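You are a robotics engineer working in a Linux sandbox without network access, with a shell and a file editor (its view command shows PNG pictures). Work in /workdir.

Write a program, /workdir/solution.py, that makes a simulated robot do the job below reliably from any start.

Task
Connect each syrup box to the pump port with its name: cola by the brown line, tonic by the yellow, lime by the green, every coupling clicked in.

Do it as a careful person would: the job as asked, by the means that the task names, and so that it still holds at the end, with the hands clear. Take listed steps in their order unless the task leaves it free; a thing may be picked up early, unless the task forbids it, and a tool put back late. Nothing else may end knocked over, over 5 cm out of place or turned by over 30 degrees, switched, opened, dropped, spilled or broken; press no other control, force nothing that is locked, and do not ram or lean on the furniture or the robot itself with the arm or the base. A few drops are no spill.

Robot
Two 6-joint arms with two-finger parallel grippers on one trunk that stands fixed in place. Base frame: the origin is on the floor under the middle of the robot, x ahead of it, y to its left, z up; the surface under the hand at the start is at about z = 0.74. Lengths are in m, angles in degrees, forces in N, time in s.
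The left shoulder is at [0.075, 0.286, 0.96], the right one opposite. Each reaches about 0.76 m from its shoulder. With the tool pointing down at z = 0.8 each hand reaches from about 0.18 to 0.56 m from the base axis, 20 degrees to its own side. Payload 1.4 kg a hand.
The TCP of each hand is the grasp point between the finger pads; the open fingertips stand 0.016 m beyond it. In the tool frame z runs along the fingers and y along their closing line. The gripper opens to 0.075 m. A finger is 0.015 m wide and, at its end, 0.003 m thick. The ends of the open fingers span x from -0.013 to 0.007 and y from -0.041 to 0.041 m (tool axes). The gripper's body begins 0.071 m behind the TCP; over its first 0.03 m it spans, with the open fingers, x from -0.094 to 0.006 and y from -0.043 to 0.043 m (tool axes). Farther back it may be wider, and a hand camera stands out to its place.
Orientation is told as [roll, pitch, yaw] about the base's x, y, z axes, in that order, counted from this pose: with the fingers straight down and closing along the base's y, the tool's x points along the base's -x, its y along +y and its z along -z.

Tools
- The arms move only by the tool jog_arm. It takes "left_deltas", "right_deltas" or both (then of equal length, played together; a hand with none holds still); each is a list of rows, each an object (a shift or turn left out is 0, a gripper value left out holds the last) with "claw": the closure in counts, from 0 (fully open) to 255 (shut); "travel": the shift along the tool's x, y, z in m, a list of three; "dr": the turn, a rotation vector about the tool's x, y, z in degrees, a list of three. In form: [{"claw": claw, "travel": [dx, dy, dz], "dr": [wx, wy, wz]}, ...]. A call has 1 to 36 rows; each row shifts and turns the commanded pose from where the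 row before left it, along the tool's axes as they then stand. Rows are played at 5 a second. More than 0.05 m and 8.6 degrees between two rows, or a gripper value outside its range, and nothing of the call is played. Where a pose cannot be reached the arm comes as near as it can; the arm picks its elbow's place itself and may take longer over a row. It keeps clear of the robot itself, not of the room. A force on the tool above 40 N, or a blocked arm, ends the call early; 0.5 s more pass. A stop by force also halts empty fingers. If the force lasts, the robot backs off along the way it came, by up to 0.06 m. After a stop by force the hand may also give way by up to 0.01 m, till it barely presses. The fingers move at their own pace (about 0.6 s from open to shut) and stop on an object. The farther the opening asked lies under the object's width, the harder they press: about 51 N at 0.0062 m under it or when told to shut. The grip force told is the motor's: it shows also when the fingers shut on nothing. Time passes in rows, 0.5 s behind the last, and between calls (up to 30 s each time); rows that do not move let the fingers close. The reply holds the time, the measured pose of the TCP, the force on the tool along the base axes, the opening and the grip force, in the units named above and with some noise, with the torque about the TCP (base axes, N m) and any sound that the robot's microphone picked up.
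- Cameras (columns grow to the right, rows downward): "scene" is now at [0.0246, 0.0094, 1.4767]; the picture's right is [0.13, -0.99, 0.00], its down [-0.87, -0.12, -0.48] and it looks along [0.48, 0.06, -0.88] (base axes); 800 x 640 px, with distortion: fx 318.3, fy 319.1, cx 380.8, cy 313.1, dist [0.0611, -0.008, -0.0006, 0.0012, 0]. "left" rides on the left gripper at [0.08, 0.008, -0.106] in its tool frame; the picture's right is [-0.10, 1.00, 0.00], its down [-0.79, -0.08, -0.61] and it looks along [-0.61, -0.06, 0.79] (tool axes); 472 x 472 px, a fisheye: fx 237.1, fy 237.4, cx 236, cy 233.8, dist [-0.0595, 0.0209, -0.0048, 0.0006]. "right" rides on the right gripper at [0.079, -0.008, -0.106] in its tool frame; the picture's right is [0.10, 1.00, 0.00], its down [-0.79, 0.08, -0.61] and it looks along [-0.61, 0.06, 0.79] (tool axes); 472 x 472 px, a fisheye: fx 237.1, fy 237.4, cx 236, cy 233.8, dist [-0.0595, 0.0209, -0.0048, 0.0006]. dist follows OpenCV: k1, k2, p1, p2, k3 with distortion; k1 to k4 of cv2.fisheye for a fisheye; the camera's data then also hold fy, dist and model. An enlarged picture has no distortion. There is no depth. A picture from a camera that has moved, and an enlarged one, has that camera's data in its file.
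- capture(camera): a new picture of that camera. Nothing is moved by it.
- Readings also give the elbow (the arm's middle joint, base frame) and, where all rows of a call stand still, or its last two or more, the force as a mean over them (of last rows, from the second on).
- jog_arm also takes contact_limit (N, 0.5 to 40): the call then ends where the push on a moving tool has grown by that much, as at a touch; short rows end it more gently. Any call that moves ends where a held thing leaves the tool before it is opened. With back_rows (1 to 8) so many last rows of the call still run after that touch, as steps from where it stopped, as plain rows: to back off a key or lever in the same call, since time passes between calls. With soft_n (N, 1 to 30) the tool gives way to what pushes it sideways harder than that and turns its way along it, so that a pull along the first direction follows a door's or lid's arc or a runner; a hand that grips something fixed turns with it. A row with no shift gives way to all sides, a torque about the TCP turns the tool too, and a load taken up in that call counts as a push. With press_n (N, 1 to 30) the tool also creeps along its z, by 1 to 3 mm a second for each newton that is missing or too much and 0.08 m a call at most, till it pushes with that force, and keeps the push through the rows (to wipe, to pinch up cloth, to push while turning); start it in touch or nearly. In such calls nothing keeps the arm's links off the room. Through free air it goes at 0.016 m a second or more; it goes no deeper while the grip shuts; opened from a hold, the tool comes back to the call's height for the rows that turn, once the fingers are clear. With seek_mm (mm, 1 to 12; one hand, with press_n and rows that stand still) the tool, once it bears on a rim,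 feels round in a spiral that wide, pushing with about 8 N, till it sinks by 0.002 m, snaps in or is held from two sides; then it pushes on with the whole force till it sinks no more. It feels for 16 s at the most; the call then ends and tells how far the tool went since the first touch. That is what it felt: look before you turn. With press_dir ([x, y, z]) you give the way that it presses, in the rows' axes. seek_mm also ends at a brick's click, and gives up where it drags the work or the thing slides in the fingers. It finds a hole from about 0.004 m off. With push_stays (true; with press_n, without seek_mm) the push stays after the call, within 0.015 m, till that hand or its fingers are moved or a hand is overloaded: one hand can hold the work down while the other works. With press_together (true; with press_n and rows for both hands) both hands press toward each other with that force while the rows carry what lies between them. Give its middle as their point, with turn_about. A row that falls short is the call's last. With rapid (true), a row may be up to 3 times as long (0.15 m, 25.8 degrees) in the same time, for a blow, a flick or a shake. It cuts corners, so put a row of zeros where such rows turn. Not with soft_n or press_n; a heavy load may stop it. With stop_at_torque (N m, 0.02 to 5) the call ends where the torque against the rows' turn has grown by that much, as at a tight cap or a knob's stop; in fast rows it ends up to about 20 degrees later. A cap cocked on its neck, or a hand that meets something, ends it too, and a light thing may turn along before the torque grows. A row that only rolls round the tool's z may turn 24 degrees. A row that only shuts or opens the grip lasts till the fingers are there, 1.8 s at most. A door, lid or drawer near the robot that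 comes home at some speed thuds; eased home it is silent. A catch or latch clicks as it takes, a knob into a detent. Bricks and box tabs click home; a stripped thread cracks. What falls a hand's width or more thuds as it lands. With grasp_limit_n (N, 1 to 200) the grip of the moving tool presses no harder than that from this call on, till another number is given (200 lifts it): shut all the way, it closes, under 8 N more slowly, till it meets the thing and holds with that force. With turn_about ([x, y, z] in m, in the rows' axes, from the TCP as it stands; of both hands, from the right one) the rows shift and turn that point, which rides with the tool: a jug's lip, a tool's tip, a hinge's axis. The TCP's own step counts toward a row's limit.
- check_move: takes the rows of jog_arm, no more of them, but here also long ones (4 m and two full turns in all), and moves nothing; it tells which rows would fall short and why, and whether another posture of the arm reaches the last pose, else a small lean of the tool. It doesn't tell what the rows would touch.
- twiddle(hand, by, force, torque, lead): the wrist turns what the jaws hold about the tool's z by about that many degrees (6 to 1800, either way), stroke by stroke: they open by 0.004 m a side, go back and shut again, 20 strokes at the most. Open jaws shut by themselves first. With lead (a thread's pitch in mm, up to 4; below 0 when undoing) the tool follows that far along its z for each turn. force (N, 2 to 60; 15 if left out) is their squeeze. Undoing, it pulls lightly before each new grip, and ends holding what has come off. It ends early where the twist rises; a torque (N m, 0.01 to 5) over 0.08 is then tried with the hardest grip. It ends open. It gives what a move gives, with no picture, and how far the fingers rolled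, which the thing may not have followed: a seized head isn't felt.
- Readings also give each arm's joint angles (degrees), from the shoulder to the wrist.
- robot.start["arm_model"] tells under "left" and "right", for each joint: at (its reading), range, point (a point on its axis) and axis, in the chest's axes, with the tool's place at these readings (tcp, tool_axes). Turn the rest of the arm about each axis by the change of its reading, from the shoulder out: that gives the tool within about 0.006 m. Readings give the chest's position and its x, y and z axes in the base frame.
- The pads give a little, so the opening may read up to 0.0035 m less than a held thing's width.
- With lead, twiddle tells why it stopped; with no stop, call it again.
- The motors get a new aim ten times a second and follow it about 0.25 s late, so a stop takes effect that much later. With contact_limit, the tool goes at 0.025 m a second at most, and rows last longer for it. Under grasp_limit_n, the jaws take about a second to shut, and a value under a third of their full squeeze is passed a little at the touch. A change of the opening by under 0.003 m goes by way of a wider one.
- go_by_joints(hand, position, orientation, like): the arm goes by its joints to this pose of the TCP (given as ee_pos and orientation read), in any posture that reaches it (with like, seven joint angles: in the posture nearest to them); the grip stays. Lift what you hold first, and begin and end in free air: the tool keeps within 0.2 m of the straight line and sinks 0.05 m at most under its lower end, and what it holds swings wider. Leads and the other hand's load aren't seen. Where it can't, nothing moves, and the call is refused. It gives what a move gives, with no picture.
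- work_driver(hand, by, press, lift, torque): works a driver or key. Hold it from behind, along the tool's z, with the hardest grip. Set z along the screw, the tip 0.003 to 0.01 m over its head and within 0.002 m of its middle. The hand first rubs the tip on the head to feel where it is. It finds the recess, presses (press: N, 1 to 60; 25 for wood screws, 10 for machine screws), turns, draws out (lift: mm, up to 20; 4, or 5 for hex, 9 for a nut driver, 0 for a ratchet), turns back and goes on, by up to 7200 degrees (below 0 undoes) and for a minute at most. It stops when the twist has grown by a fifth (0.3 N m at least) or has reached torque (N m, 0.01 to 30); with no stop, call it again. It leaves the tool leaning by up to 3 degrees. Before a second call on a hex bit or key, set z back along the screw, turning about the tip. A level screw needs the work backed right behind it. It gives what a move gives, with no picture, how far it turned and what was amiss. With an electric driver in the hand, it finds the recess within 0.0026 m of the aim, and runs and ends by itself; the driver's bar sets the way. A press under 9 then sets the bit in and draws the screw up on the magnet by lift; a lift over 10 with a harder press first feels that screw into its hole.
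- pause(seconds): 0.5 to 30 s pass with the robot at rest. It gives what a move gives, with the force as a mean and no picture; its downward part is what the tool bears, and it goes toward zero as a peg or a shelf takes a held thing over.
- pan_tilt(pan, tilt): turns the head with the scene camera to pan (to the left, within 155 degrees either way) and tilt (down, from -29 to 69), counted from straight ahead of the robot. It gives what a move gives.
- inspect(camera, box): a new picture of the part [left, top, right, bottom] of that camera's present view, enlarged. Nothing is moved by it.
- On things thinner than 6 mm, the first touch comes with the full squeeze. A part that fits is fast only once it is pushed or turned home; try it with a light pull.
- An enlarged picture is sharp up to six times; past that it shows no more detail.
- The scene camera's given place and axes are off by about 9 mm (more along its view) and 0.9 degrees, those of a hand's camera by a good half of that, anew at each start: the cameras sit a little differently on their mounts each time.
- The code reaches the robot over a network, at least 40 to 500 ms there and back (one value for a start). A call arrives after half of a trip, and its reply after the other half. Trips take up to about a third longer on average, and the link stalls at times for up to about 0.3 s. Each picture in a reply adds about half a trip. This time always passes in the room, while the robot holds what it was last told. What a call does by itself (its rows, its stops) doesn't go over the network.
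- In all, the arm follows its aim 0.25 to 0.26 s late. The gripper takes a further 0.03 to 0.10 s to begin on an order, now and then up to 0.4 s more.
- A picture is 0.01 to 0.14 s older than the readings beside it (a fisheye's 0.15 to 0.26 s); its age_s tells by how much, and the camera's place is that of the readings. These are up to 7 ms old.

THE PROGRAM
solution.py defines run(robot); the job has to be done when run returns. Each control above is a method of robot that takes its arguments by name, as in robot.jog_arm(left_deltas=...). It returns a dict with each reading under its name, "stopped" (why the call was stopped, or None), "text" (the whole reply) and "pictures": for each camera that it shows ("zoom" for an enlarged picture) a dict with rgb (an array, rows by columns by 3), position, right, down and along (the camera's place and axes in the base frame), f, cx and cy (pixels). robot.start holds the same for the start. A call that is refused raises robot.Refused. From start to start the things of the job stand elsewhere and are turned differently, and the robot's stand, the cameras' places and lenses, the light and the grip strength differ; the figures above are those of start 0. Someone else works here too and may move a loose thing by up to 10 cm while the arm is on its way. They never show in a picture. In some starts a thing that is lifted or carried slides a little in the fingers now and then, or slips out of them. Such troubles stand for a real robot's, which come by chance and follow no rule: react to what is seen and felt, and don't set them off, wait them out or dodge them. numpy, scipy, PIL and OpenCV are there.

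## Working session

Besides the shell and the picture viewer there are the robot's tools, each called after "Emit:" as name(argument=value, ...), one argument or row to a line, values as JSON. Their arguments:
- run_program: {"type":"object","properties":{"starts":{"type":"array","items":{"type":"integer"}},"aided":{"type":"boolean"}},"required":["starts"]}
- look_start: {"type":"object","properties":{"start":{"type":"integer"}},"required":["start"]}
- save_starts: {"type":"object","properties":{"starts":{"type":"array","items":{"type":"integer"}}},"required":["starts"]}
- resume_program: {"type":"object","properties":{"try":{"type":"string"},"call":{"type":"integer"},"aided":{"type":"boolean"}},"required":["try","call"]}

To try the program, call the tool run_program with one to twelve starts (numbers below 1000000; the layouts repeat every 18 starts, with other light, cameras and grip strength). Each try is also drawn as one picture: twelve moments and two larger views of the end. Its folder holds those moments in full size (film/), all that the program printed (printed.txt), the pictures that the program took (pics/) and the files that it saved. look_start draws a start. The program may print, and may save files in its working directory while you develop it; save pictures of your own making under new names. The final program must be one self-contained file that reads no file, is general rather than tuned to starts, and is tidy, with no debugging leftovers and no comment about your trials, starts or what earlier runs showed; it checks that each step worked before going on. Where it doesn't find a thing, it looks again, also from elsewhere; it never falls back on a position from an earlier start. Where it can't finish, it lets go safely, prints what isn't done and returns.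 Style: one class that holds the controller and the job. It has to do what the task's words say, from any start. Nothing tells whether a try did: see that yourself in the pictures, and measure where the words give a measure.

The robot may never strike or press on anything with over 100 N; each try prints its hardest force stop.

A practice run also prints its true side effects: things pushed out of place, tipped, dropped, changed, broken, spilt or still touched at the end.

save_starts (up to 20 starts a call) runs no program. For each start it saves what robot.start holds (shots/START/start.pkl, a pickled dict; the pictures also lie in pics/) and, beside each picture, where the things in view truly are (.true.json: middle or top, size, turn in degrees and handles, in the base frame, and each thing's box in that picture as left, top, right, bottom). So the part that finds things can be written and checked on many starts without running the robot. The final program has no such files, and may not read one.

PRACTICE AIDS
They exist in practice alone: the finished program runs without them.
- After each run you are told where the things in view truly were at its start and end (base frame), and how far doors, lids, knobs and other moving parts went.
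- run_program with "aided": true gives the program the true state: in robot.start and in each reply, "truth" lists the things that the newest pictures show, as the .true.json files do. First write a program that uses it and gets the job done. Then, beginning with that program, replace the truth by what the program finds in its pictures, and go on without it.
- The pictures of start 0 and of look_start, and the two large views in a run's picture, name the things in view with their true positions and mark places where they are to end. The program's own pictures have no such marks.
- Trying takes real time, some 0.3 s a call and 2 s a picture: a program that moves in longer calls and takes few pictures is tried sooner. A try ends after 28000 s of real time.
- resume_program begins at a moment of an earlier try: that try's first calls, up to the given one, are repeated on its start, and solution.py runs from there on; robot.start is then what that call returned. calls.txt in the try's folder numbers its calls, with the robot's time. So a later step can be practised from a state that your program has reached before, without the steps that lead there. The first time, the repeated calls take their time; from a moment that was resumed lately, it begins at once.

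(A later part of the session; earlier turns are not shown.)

Emit:
run_program(
  starts=[10],
  aided=true,
)

```text
start 10: the program ran to its end; ended at 25 s after 24 calls; force stops 0; side effects: none; picture: runs/002_start10/film.png
truly, at the start (base frame, m): green line middle [0.472, 0.043, 0.744]; green coupling middle [0.473, 0.309, 0.749], turned 177.0 degrees; green coupling middle [0.471, -0.223, 0.749], turned 177.0 degrees; brown line middle [0.435, 0.05, 0.744]; brown coupling middle [0.435, 0.316, 0.749], turned 178.0 degrees; brown coupling middle [0.435, -0.216, 0.749], turned 177.0 degrees; yellow line middle [0.363, 0.071, 0.744]; yellow coupling middle [0.33, 0.334, 0.749], turned -176.0 degrees; yellow coupling middle [0.396, -0.194, 0.749], turned -175.0 degrees; small green bottle middle [0.315, -0.565, 0.802], turned -14.0 degrees; small purple bottle middle [0.4, -0.565, 0.802], turned 5.0 degrees; teal takeaway box left front ear middle [0.357, 0.473, 0.741], turned to 0.0 degrees (shut 90.0, open 0.0); small blue bottle middle [0.315, -0.675, 0.802], turned -7.0 degrees; teal takeaway box left side middle [0.357, 0.578, 0.741], turned to 0.0 degrees (shut 90.0, open 0.0); teal takeaway box wall top middle [0.455, 0.451, 0.741], turned to 0.0 degrees (shut 90.0, open 0.0); teal takeaway box front wall middle [0.455, 0.474, 0.741], turned to -0.0 degrees (shut 90.0, open 0.0)
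truly, at the end (base frame, m): green line middle [0.472, 0.043, 0.744]; green coupling middle [0.473, 0.309, 0.749], turned 177.0 degrees; green coupling middle [0.471, -0.223, 0.749], turned 177.0 degrees; brown line middle [0.435, 0.05, 0.744]; brown coupling middle [0.435, 0.316, 0.749], turned 178.0 degrees; brown coupling middle [0.435, -0.216, 0.749], turned 177.0 degrees; yellow line middle [0.363, 0.071, 0.744]; yellow coupling middle [0.33, 0.334, 0.749], turned -176.0 degrees; yellow coupling middle [0.396, -0.194, 0.749], turned -175.0 degrees; tonic syrup box middle [0.621, 0.205, 0.786], turned -90.0 degrees; cola syrup box middle [0.621, 0.31, 0.786], turned -90.0 degrees; teal takeaway box inner wall middle [0.455, 0.429, 0.741], turned to 0.0 degrees (shut 90.0, open 0.0); teal takeaway box wall top middle [0.455, 0.451, 0.741], turned to 0.0 degrees (shut 90.0, open 0.0); lime syrup box middle [0.621, 0.1, 0.786], turned -90.0 degrees; teal takeaway box front wall middle [0.455, 0.474, 0.741], turned to -0.0 degrees (shut 90.0, open 0.0); teal takeaway box right front ear middle [0.554, 0.473, 0.741], turned to 0.0 degrees (shut 90.0, open 0.0)
truly, parts that move: teal takeaway box left front ear turns from 90 (shut) to 0 (open) degrees: 0 at the start, 0 to 0 on the way, 0 at the end; teal takeaway box left side turns from 90 (shut) to 0 (open) degrees: 0 at the start, 0 to 0 on the way, 0 at the end; teal takeaway box wall top turns from 90 (shut) to 0 (open) degrees: 0 at the start, 0 to 0 on the way, 0 at the end; teal takeaway box front wall turns from 90 (shut) to 0 (open) degrees: -0 at the start, -0 to -0 on the way, -0 at the end; teal takeaway box inner wall turns from 90 (shut) to 0 (open) degrees: 0 at the start, 0 to 0 on the way, 0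 at the end; teal takeaway box right front ear turns from 90 (shut) to 0 (open) degrees: 0 at the start, 0 to 0 on the way, 0 at the end
een coupling', 'centre': [0.473, 0.309, 0.749], 'size': [0.018, 0.018, 0.056], 'yaw': 177.0, 'tilt': 90, 'foot_top_z': [0.74, 0.758]}, {'name': 'green coupling', 'centre': [0.471, -0.223, 0.749], 'size': [0.018, 0.018, 0.056], 'yaw': 177.0, 'tilt': 90, 'foot_top_z': [0.74, 0.758]}, {'name': 'brown line', 'centre': [0.435, 0.05, 0.744], 'corners': [[0.435, -0.19, 0.749], [0.435, -0.19, 0.749], [0.435, 0.29, 0.749], [0.435, 0.29, 0.749]], 'top_z': 0.749}, {'name': 'brown coupling', 'centre': [0.435, 0.316, 0.749], 'size': [0.018, 0.018, 0.056], 'yaw': 178.0, 'tilt': 90, 'foot_top_z': [0.74, 0.758]}, {'name': 'brown coupling', 'centre': [0.435, -0.216, 0.749], 'size': [0.018, 0.018, 0.056], 'yaw': 177.0, 'tilt': 90, 'foot_top_z': [0.74, 0.758]}, {'name': 'yellow line', 'centre': [0.363, 0.071, 0.744], 'corners': [[0.393, -0.168, 0.749], [0.393, -0.168, 0.749], [0.333, 0.309, 0.749], [0.333, 0.309, 0.749]], 'top_z': 0.749}, {'name': 'yellow coupling', 'centre': [0.33, 0.334, 0.749], 'size': [0.018, 0.018, 0.056], 'yaw': -176.0, 'tilt': 90, 'foot_top_z': [0.74, 0.758]}, {'name': 'yellow coupling', 'centre': [0.396, -0.194, 0.749], 'size': [0.018, 0.018, 0.056], 'yaw': -175.0, 'tilt': 90, 'foot_top_z': [0.74, 0.758]}, {'name': 'tonic syrup box', 'centre': [0.621, 0.205, 0.786], 'size': [0.095, 0.162, 0.092], 'yaw': -90.0, 'tilt': 0, 'foot_top_z': [0.74, 0.832]}, {'name': 'cola syrup box', 'centre': [0.621, 0.31, 0.786], 'size': [0.095, 0.162, 0.092], 'yaw': -90.0, 'tilt': 0, 'foot_top_z': [0.74, 0.832]}, {'name': 'teal takeaway box inner wall', 'centre': [0.455, 0.429, 0.741], 'handles': [[0.455, 0.418, 0.741]], 'moves': 'turns', 'axis': [-1.0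, 0.0, 0.0], 'pivot': [0.455, 0.448, 0.741], 'now': 0.0, 'shut_open': [90.0, 0.0]}, {'name': 'teal takeaway box wall top', 'centre': [0.455, 0.451, 0.741], 'moves': 'turns', 'axis': [-1.0, 0.0, 0.0], 'pivot': [0.455, 0.455, 0.741], 'now': 0.0, 'shut_open': [90.0, 0.0]}, {'name': 'lime syrup box', 'centre': [0.621, 0.1, 0.786], 'size': [0.095, 0.162, 0.092], 'yaw': -90.0, 'tilt': 0, 'foot_top_z': [0.74, 0.832]}, {'name': 'teal takeaway box front wall', 'centre': [0.455, 0.474, 0.741], 'moves': 'turns', 'axis': [-1.0, 0.0, 0.0], 'pivot': [0.455, 0.494, 0.741], 'now': -0.0, 'shut_open': [90.0, 0.0]}, {'name': 'teal takeaway box right front ear', 'centre': [0.554, 0.473, 0.741], 'handles': [[0.549, 0.455, 0.741]], 'moves': 'turns', 'axis': [-1.0, 0.0, 0.0], 'pivot': [0.554, 0.497, 0.741], 'now': 0.0, 'shut_open': [90.0, 0.0]}]
```

```bash
cd /workdir; ls -R runs | head -80; cut -c1-600 runs/002_start10/printed.txt; cat runs/002_start10/calls.txt | cut -c1-200 | head -8
```

```text
runs:
002_start10

runs/002_start10:
calls.txt
film
film.png
pics
printed.txt
solution.py

runs/002_start10/film:
00_0s.png
01_0s.png
02_5s.png
03_5s.png
04_11s.png
05_11s.png
06_19s.png
07_19s.png
08_24s.png
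09_24s.png
10_25s.png
11_25s.png

runs/002_start10/pics:
000_left.json
000_left.png
000_right.json
000_right.png
000_scene.json
000_scene.png
001_zoom.json
001_zoom.png
002_zoom.json
002_zoom.png
004_right.json
004_right.png
006_right.json
006_right.png
009_right.json
009_right.png
010_zoom.json
010_zoom.png
014_right.json
014_right.png
015_zoom.json
015_zoom.png
020_left.json
020_left.png
022_left.json
022_left.png
023_zoom.json
023_zoom.png
027_left.json
027_left.png
028_zoom.json
028_zoom.png
5.36 times; it has an f, cx and cy of its own
{'position': array([0.0376, 0.0057, 1.4905]), 'right': array([ 0.0673, -0.9977,  0.    ]), 'down': array([-0.7781, -0.0525, -0.626 ]), 'along': array([ 0.6246,  0.0422, -0.7798]), 'f': 1771.6, 'cx': 696.3, 'cy': 336.3, 'age_s': 0.123} (640, 800, 3)
move right [ 0.38 -0.15  0.9 ] [0, -20, 0] -> [0.3703, -0.1528, 0.8997] [0.3, -18.5, 1.3] [-0.7, -1.5, -1.9] [26.0, 11.3, 0.0, 110.3, 41.5, 97.4, 23.6] None [] 3.4
t: 3.4
left_ee_pos: [0.2723, 0.4544, 0.9948]
left_orientation: [0.2, 0.5, 0.5]
left_wrist_force: [0.6, 0.0, 0.4]
left_ft_torque: [0.0, -0.05, -0.01]
left_width: 0.075
left_finger_force: 0.0
left_joint angles: [-30.9, 6.2, 0.0, 94.7, 79.4, 90.4, -30.4]
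left_elbow: [0.1021, 0.3257, 1.224]
right_ee_pos: [0.3703, -0.1528, 0.8997]
right_orientation: [0.3, -18.5, 1.3]
right_wrist_force: [-0.7, -1.5, -1.9]
right_ft_torque: [0.01, 0.09, -0.01]
right_width: 0.0749
right_finger_force: 0.1
right_joint angles: [26.0, 11.3, 0.0, 110.3, 41.5, 97.4, 23.6]
right_elbow: [0.1227, -0.2672, 1.2189]
right joints allow a turn about the tool's z of: [90.0, -150.0]
chest position: [-0.0001, -0.0001, 0.9603]
chest axes: [[1.0, 0.0, 0.0], [0.0, 1.0, 0.0], [0.0, 0.0, 1.0]]
head pan, tilt: [3.9, 51.2]
taken
move right [ 0.44 -0.12  0.82] [0, -30, 0] -> [0.4336, -0.1223, 0.8261] [0.1, -28.1, 0.3] [0.5, -1.1, 0.0] [28.0, 25.8, 0.0, 111.0, 17.9, 102.6, 24.8] None [] 5.0
move right [ 0.47  -0.12   0.785] [0, -30, 0] -> [0.4589, -0.1236, 0.7858] [-0.7, -28.7, -0.1] [-1.1, -0.8, 0.1] [26.5, 34.7, 0.0, 107.6, 11.9, 103.0, 23.8] None [] 6.3
{'position': array([ 0.3412, -0.1291,  0.8405]), 'right': array([-0.0797,  0.9954, -0.0531]), 'down': array([0.3859, 0.08  , 0.9191]), 'along': array([ 0.9191,  0.0528, -0.3906]), 'f': 872.9, 'cx': 235.8, 'cy': 292.2, 'age_s': 0.221} (472, 472, 3)
move right [ 0.42 -0.2   0.83] [0, -30, 0] -> [0.4256, -0.1975, 0.8279] [-0.3, -30.2, -1.2] [1.2, 0.7, 0.3] [18.1, 17.7, 0.0, 123.3, 10.3, 99.8, 16.8] None [] 8.1
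move right [ 0.435 -0.2    0.8  ] [0, -30, -90] -> [0.4386, -0.1997, 0.8044] [0.9, -30.0, -87.6] [-1.3, -0.6, 0.1] [21.2, 40.3, 0.0, 91.4, 58.0, 118.6, 111.1] None [] 11.2
move right [ 0.435 -0.2    0.9  ] [0, -30, -90] -> [0.4401, -0.1989, 0.8894] [0.6, -30.2, -89.8] [0.2, 0.3, -0.1] [21.2, 35.2, 0.0, 79.4, 76.6, 118.2, 113.7] None [] 13.0
move right [ 0.35 -0.3   0.95] [0, 0, 0] -> [0.3499, -0.299, 0.94] [-1.2, 1.1, -3.0] [0.0, 0.4, -0.8] [0.3, 15.1, 0.0, 96.8, 69.3, 91.1, 3.3] None [] 16.1
move left [0.38 0.2  0.9 ] [0, -20, 0] -> [0.3722, 0.2017, 0.904] [-0.5, -18.5, -1.7] [-0.3, -0.5, 0.1] [17.7, 7.2, 0.0, 114.1, 40.8, 94.5, 15.3] None [] 18.4
move left [0.47 0.2  0.8 ] [0, -30, 0] -> [0.4536, 0.1996, 0.7985] [-0.5, -26.8, 0.3] [-0.5, -0.4, 0.3] [15.5, 27.9, 0.0, 115.2, 10.8, 96.6, 14.2] None [] 20.2
move left [0.44 0.2  0.8 ] [0, -30, 0] -> [0.4346, 0.2029, 0.7891] [0.2, -26.9, -0.4] [0.6, -0.1, -1.1] [16.1, 26.2, 0.0, 120.9, 7.0, 97.2, 14.1] None [] 21.6
move left [0.47 0.25 0.8 ] [0, -30, -60] -> [0.4723, 0.2517, 0.8049] [1.5, -30.1, -58.7] [-2.0, -0.2, -0.7] [1.7, 30.9, 0.0, 108.2, 22.2, 66.0, -52.5] None [] 24.0
[{'name': 'green line', 'centre': [0.472, 0.043, 0.744], 'corners': [[0.471, -0.197, 0.749], [0.471, -0.197, 0.749], [0.473, 0.283, 0.749], [0.473, 0.283, 0.749]], 'top_z': 0.749}, {'name': 'green coupling', 'centre': [0.473, 0.309, 0.749], 'size': [0.018, 0.018, 0.056], 'yaw': 177.0, 'tilt': 90, 'foot_top_z': [0.74, 0.758]}, {'name': 'green coupling', 'centre': [0.471, -0.223, 0.749], 'size': [0.018, 0.018, 0.056], 'yaw': 177.0, 'tilt': 90, 'foot_top_z': [0.74, 0.758]}, {'name': 'brown line', 'centre': [0.435, 0.05, 0.744], 'corners': [[0.435, -0.19, 0.749], [0.435, -0.19, 0.749], [0.435, 0.2
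1 0.2 s inspect
2 0.5 s inspect
3 3.4 s jog_arm
4 3.6 s capture
5 5.0 s jog_arm
6 5.1 s capture
7 6.3 s jog_arm
8 6.5 s capture
```

View /workdir/runs/002_start10/film.png

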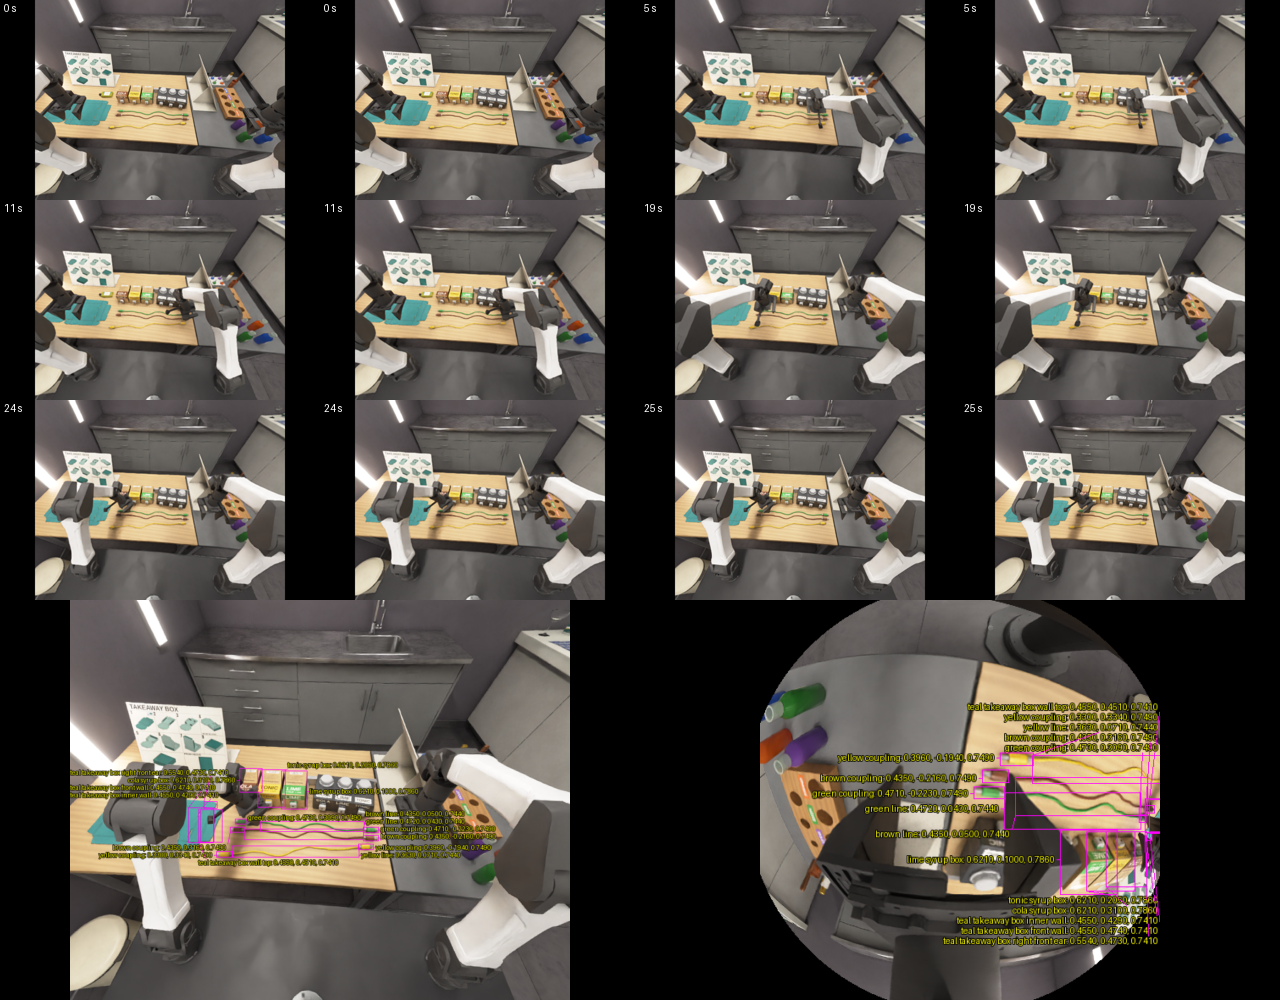

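```bash
cd /workdir; cat > tools/mont.py <<'E'
import sys,cv2,numpy as np,os
# mont.py out cols height files...
out,cols,H=sys.argv[1],int(sys.argv[2]),int(sys.argv[3])
ims=[]
for f in sys.argv[4:]:
    im=cv2.imread(f); im=cv2.resize(im,(int(im.shape[1]*H/im.shape[0]),H),interpolation=cv2.INTER_AREA if H<im.shape[0] else cv2.INTER_CUBIC)
    cv2.putText(im,os.path.basename(f)[:-4],(3,14),0,0.5,(255,0,255),1); ims.append(im)
W=max(i.shape[1] for i in ims)
ims=[np.pad(i,((0,0),(0,W-i.shape[1]),(0,0))) for i in ims]
while len(ims)%cols: ims.append(ims[0]*0)
cv2.imwrite(out,np.vstack([np.hstack(ims[r:r+cols]) for r in range(0,len(ims),cols)]))
E
P=runs/002_start10/pics; python3 tools/mont.py v/a.png 2 640 $P/001_zoom.png $P/002_zoom.png; python3 tools/mont.py v/b.png 4 472 $P/004_right.png $P/006_right.png $P/009_right.png $P/010_zoom.png $P/014_right.png $P/015_zoom.png $P/022_left.png $P/023_zoom.png
```

```text
(no output)
```

View /workdir/v/a.png

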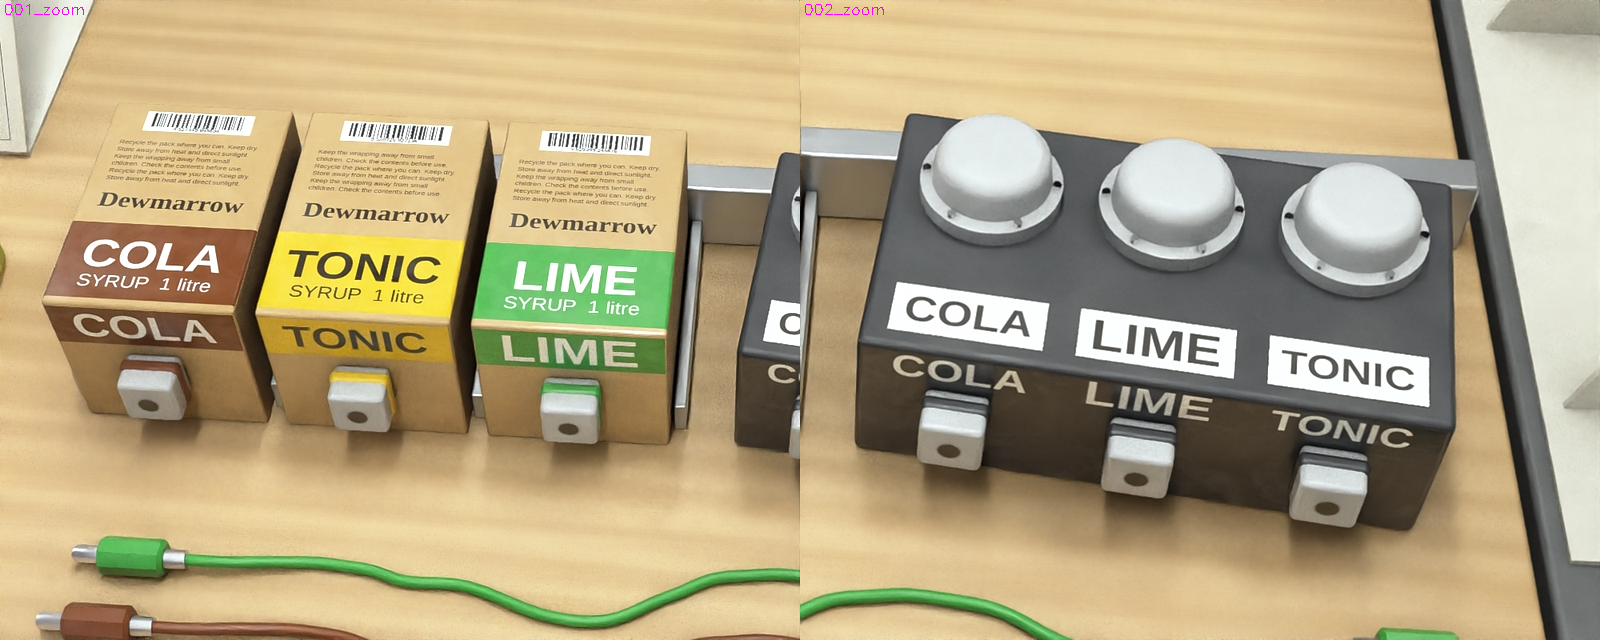

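View /workdir/v/b.png

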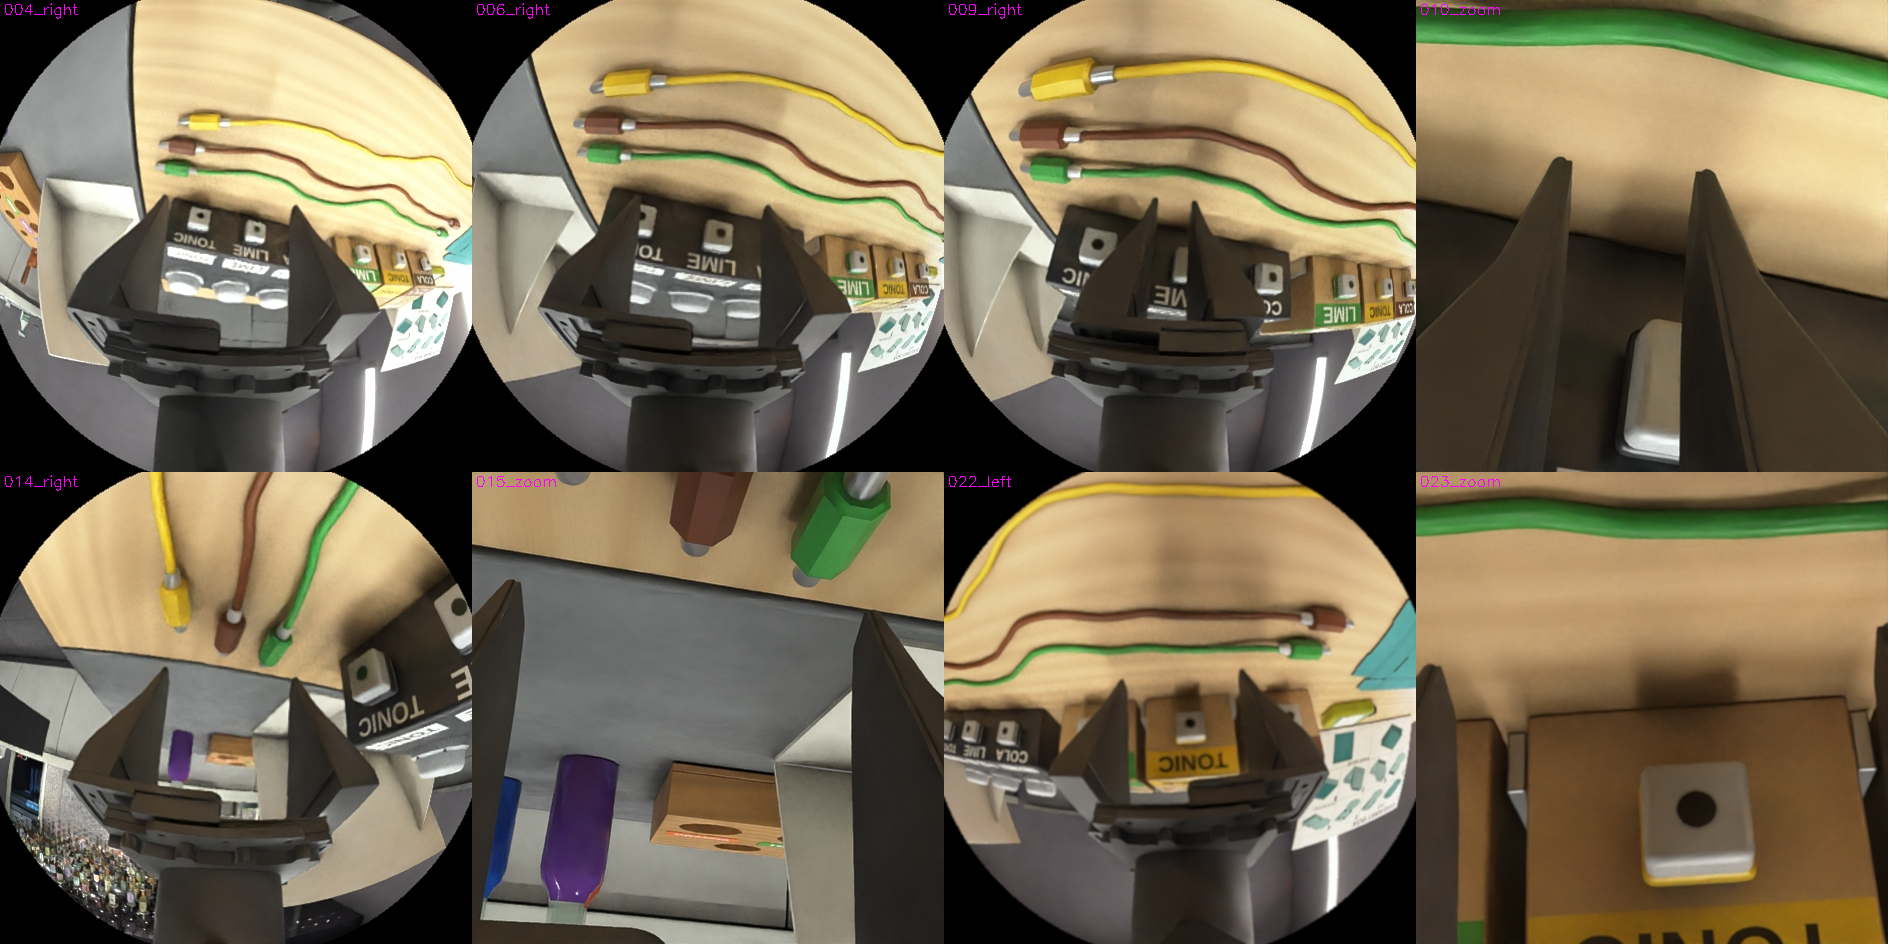

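```bash
cd /workdir; cat > tools/base.py <<'E'
import numpy as np, pickle, cv2
from scipy.spatial.transform import Rotation as Rot
R0=np.diag([-1.,1,-1])
np.set_printoptions(precision=4,suppress=True,linewidth=200)
def ori(rpy): return Rot.from_euler('xyz',rpy,degrees=True).as_matrix()@R0
def rpy_of(R): return Rot.from_matrix(R@R0).as_euler('xyz',degrees=True)
def proj(pic,P):
    P=np.atleast_2d(P)-pic['position']; v=P@np.array([pic['right'],pic['down'],pic['along']]).T
    if pic.get('model')=='fisheye':
        r=np.hypot(v[:,0],v[:,1]); th=np.arctan2(r,v[:,2]); k=pic['dist']
        d=th*(1+k[0]*th**2+k[1]*th**4+k[2]*th**6+k[3]*th**8)/np.maximum(r,1e-9)
        return np.c_[pic['f']*v[:,0]*d+pic['cx'],pic['fy']*v[:,1]*d+pic['cy']]
    K=np.array([[pic['f'],0,pic['cx']],[0,pic.get('fy',pic['f']),pic['cy']],[0,0,1]])
    return cv2.projectPoints(v,np.zeros(3),np.zeros(3),K,np.array(pic.get('dist',np.zeros(5)),float))[0][:,0]
class D:
    def __init__(s,robot):
        s.r=robot; s.o=robot.start
        s.cmd={h:(np.array(s.o[h+'_ee_pos']),ori(s.o[h+'_orientation'])) for h in('left','right')}
        s.pic=dict(robot.start['pictures'])
    def show(s,h,tag=''):
        o=s.o
        print(tag,h,'cmd',s.cmd[h][0],rpy_of(s.cmd[h][1]).round(1),'->',o[h+'_ee_pos'],o[h+'_orientation'],'F',o[h+'_wrist_force'],'w',o[h+'_width'],o[h+'_finger_force'],'q',o[h+'_joint angles'],o['stopped'],o['t'],[l for l in o['text'].split('\n') if not l.startswith(('left_','right_','t:','chest','head')) and 'joints allow' not in l])
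    def move(s,h,p,rpy=None,claw=None,step=0.04,hold=0,**kw):
        p0,Ra=s.cmd[h]; Rb=Ra if rpy is None else ori(rpy); p=np.array(p)
        rv=Rot.from_matrix(Ra.T@Rb).as_rotvec()
        n=int(max(1,np.ceil(np.linalg.norm(p-p0)/step),np.ceil(np.degrees(np.linalg.norm(rv))/8)))
        rows=[];R=Ra
        for i in range(n):
            r={'travel':(R.T@(p-p0)/n).tolist(),'dr':np.degrees(rv/n).tolist()}
            if claw is not None: r['claw']=claw
            rows.append(r);R=R@Rot.from_rotvec(rv/n).as_matrix()
        rows+=[{'travel':[0,0,0]}]*hold
        s.o=s.r.jog_arm(**{h+'_deltas':rows},**kw)
        s.cmd[h]=(p,Rb); s.show(h,'move')
        return s.o
    def settle(s,h,p,rpy,n=2,**kw):
        s.move(h,p,rpy,**kw)
        for i in range(n):
            e=np.array(p)-s.o[h+'_ee_pos']
            Re=ori(rpy)@ori(s.o[h+'_orientation']).T
            s.move(h,s.cmd[h][0]+e*.8,rpy_of(Rot.from_rotvec(Rot.from_matrix(Re).as_rotvec()*.8).as_matrix()@s.cmd[h][1]))
    def cap(s,c):
        o=s.r.capture(camera=c); s.pic[c]=o['pictures'][c]; s.truth=o.get('truth'); return s.pic[c]
    def zoom(s,c,uv,half):
        o=s.r.inspect(camera=c,box=[int(uv[0]-half),int(uv[1]-half),int(uv[0]+half),int(uv[1]+half)]); s.truth=o.get('truth'); return o['pictures']['zoom']
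    def zoomat(s,c,P,half):
        return s.zoom(c,proj(s.cap(c),P)[0],half)
E
cat tools/base.py > solution.py; cat >> solution.py <<'E'
def run(robot):
    d=D(robot)
    d.move('left',[0.45,0.42,0.9],[0,-35,-70])
    d.settle('left',[0.50,0.375,0.775],[0,-35,-90],n=1)
    d.zoomat('left',[0.54,0.31,0.775],70)
    d.move('left',[0.45,0.38,0.85],[0,-35,-60])
    d.move('left',[0.45,0.30,0.85],[0,-35,0])
    d.settle('left',[0.505,0.31,0.77],[0,-35,0],n=1)
    d.zoomat('left',[0.54,0.31,0.775],90)
    d.settle('left',[0.49,0.31,0.83],[0,-20,0],n=1)
    d.zoomat('left',[0.56,0.31,0.785],90)
    d.move('left',[0.38,0.33,0.86],[0,0,0])
    d.settle('left',[0.36,0.334,0.77],[0,0,0],n=1)
    d.zoomat('left',[0.33,0.334,0.749],70)
    d.move('left',[0.38,0.33,0.86],[0,-20,0])
    # friction test
    d.move('left',[0.45,0.2,0.82],[0,-25,0])
    for i in range(3):
        d.o=robot.pause(seconds=0.5); d.show('left','pause')
    for ax in range(3):
        for sg in [1]*5+[-1]*8:
            p=d.cmd['left'][0].copy(); p[ax]+=0.002*sg
            d.move('left',p)
    d.move('left',[0.3,0.4,0.95],[0,0,0])
    d.move('right',[0.45,-0.33,0.9],[0,-35,60])
    d.settle('right',[0.47,-0.27,0.80],[0,-25,80],n=1)
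    d.zoomat('right',[0.52,-0.19,0.785],70)
E
```

```text
(no output)
```

Emit:
run_program(
  starts=[10],
  aided=true,
)

```text
start 10: the program ran to its end; ended at 69 s after 70 calls; force stops 0; side effects: bitters leaflet is still touched; picture: runs/003_start10/film.png
truly, at the start (base frame, m): green line middle [0.472, 0.043, 0.744]; green coupling middle [0.473, 0.309, 0.749], turned 177.0 degrees; green coupling middle [0.471, -0.223, 0.749], turned 177.0 degrees; brown line middle [0.435, 0.05, 0.744]; brown coupling middle [0.435, 0.316, 0.749], turned 178.0 degrees; brown coupling middle [0.435, -0.216, 0.749], turned 177.0 degrees; yellow line middle [0.363, 0.071, 0.744]; yellow coupling middle [0.33, 0.334, 0.749], turned -176.0 degrees; yellow coupling middle [0.396, -0.194, 0.749], turned -175.0 degrees; small green bottle middle [0.315, -0.565, 0.802], turned -14.0 degrees; small purple bottle middle [0.4, -0.565, 0.802], turned 5.0 degrees; teal takeaway box left front ear middle [0.357, 0.473, 0.741], turned to 0.0 degrees (shut 90.0, open 0.0); small blue bottle middle [0.315, -0.675, 0.802], turned -7.0 degrees; teal takeaway box left side middle [0.357, 0.578, 0.741], turned to 0.0 degrees (shut 90.0, open 0.0); teal takeaway box wall top middle [0.455, 0.451, 0.741], turned to 0.0 degrees (shut 90.0, open 0.0); teal takeaway box front wall middle [0.455, 0.474, 0.741], turned to -0.0 degrees (shut 90.0, open 0.0)
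truly, at the end (base frame, m): green line middle [0.472, 0.043, 0.744]; green coupling middle [0.473, 0.309, 0.749], turned 177.0 degrees; green coupling middle [0.471, -0.223, 0.749], turned 177.0 degrees; brown line middle [0.435, 0.05, 0.744]; brown coupling middle [0.435, 0.316, 0.749], turned 178.0 degrees; brown coupling middle [0.435, -0.216, 0.749], turned 177.0 degrees; yellow line middle [0.363, 0.071, 0.744]; yellow coupling middle [0.33, 0.334, 0.749], turned -176.0 degrees; yellow coupling middle [0.396, -0.194, 0.749], turned -175.0 degrees; syrup pump unit middle [0.608, -0.112, 0.794], turned -97.0 degrees; teal takeaway box left front ear middle [0.357, 0.473, 0.741], turned to 0.0 degrees (shut 90.0, open 0.0); teal takeaway box inner wall middle [0.455, 0.429, 0.741], turned to 0.0 degrees (shut 90.0, open 0.0); teal takeaway box wall top middle [0.455, 0.451, 0.741], turned to 0.0 degrees (shut 90.0, open 0.0); bitters leaflet middle [0.771, -0.369, 0.877], turned -7.0 degrees; teal takeaway box front wall middle [0.455, 0.474, 0.741], turned to -0.0 degrees (shut 90.0, open 0.0); teal takeaway box left side middle [0.357, 0.578, 0.741], turned to 0.0 degrees (shut 90.0, open 0.0)
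truly, parts that move: teal takeaway box left front ear turns from 90 (shut) to 0 (open) degrees: 0 at the start, 0 to 0 on the way, 0 at the end; teal takeaway box left side turns from 90 (shut) to 0 (open) degrees: 0 at the start, 0 to 0 on the way, 0 at the end; teal takeaway box wall top turns from 90 (shut) to 0 (open) degrees: 0 at the start, 0 to 0 on the way, 0 at the end; teal takeaway box front wall turns from 90 (shut) to 0 (open) degrees: -0 at the start, -0 to -0 on the way, -0 at the end; teal takeaway box inner wall turns from 90 (shut) to 0 (open) degrees: 0 at the start, 0 to 0 on the way, 0 at the end; teal takeaway box right front ear turns from 90 (shut) to 0 (open) degrees: 0 at the start, 0 to 0 on the way, 0 at the end
0 q [16.5, 24.9, 0.0, 113.7, 18.9, 96.3, 14.6] None 54.0 []
move left cmd [0.444 0.194 0.826] [  0. -25.   0.] -> [0.4371, 0.1954, 0.817] [0.1, -23.4, -0.7] F [0.5, 0.6, -0.7] w 0.075 0.0 q [16.6, 24.9, 0.0, 113.7, 18.9, 96.3, 14.6] None 54.8 []
move left cmd [0.444 0.194 0.824] [  0. -25.   0.] -> [0.4371, 0.1954, 0.817] [0.1, -23.4, -0.7] F [0.2, 0.9, -0.6] w 0.075 0.1 q [16.6, 24.9, 0.0, 113.7, 18.9, 96.3, 14.6] None 55.7 []
move left cmd [0.444 0.194 0.822] [  0. -25.   0.] -> [0.4372, 0.1953, 0.8169] [0.1, -23.4, -0.7] F [0.4, 0.3, 0.5] w 0.075 0.2 q [16.6, 24.9, 0.0, 113.7, 18.8, 96.4, 14.6] None 56.6 []
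move left cmd [0.444 0.194 0.82 ] [  0. -25.   0.] -> [0.4386, 0.1951, 0.8172] [0.0, -23.7, -0.7] F [0.1, 0.5, -0.8] w 0.075 0.0 q [16.6, 24.9, 0.0, 113.7, 18.5, 96.4, 14.6] None 57.5 []
move left cmd [0.444 0.194 0.818] [  0. -25.   0.] -> [0.4397, 0.1948, 0.8173] [0.0, -24.0, -0.6] F [0.0, -0.1, -0.5] w 0.075 0.2 q [16.5, 25.0, 0.0, 113.7, 18.2, 96.4, 14.6] None 58.4 []
move left cmd [0.444 0.194 0.816] [  0. -25.   0.] -> [0.4409, 0.1943, 0.8176] [-0.2, -24.3, -0.6] F [-0.1, 0.0, 0.2] w 0.075 0.1 q [16.6, 25.0, 0.0, 113.7, 17.8, 96.4, 14.6] None 59.3 []
move left cmd [0.444 0.194 0.814] [  0. -25.   0.] -> [0.4423, 0.1941, 0.8179] [-0.2, -24.6, -0.6] F [-0.2, 1.2, 0.4] w 0.075 0.0 q [16.6, 25.0, 0.0, 113.7, 17.5, 96.4, 14.6] None 60.1 []
move left cmd [0.3  0.4  0.95] [0. 0. 0.] -> [0.3051, 0.3995, 0.94] [0.0, -0.5, 1.6] F [-0.9, 0.8, -0.9] w 0.075 0.0 q [-19.3, 7.6, 0.0, 105.5, 66.3, 89.9, -17.6] None 62.5 []
move right cmd [ 0.45 -0.33  0.9 ] [ -0. -35.  60.] -> [0.4348, -0.3333, 0.8975] [2.5, -32.7, 56.3] F [-2.0, 0.2, -0.7] w 0.0749 0.1 q [-13.0, 19.3, 0.0, 101.9, 48.8, 58.6, -67.3] None 65.0 []
move right cmd [ 0.47 -0.27  0.8 ] [  0. -25.  80.] -> [0.5012, -0.2739, 0.8422] [-9.2, -28.1, 81.8] F [-2.2, 0.2, 0.9] w 0.0749 0.0 q [-1.2, 32.5, 0.0, 95.4, 38.3, 63.8, -77.4] None 66.2 ['the right forearm leant on something, up to 12 N']
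move right cmd [ 0.445  -0.2669  0.7662] [  7.1 -22.4  79. ] -> [0.5251, -0.2733, 0.842] [-14.2, -26.1, 86.2] F [-1.1, -0.3, -0.5] w 0.0749 0.1 q [-0.3, 34.4, 0.0, 92.9, 35.4, 65.7, -79.5] stopped in row 2 (right hand): the arm was blocked (forearm on something outside); the commanded pose is now the measured one 68.0 ['the right forearm leant on something, up to 21 N', 'stops so far: 1', 'stopped in row 2 (right hand): the arm was blocked (forearm on something outside); the commanded pose is now the measured one']
```

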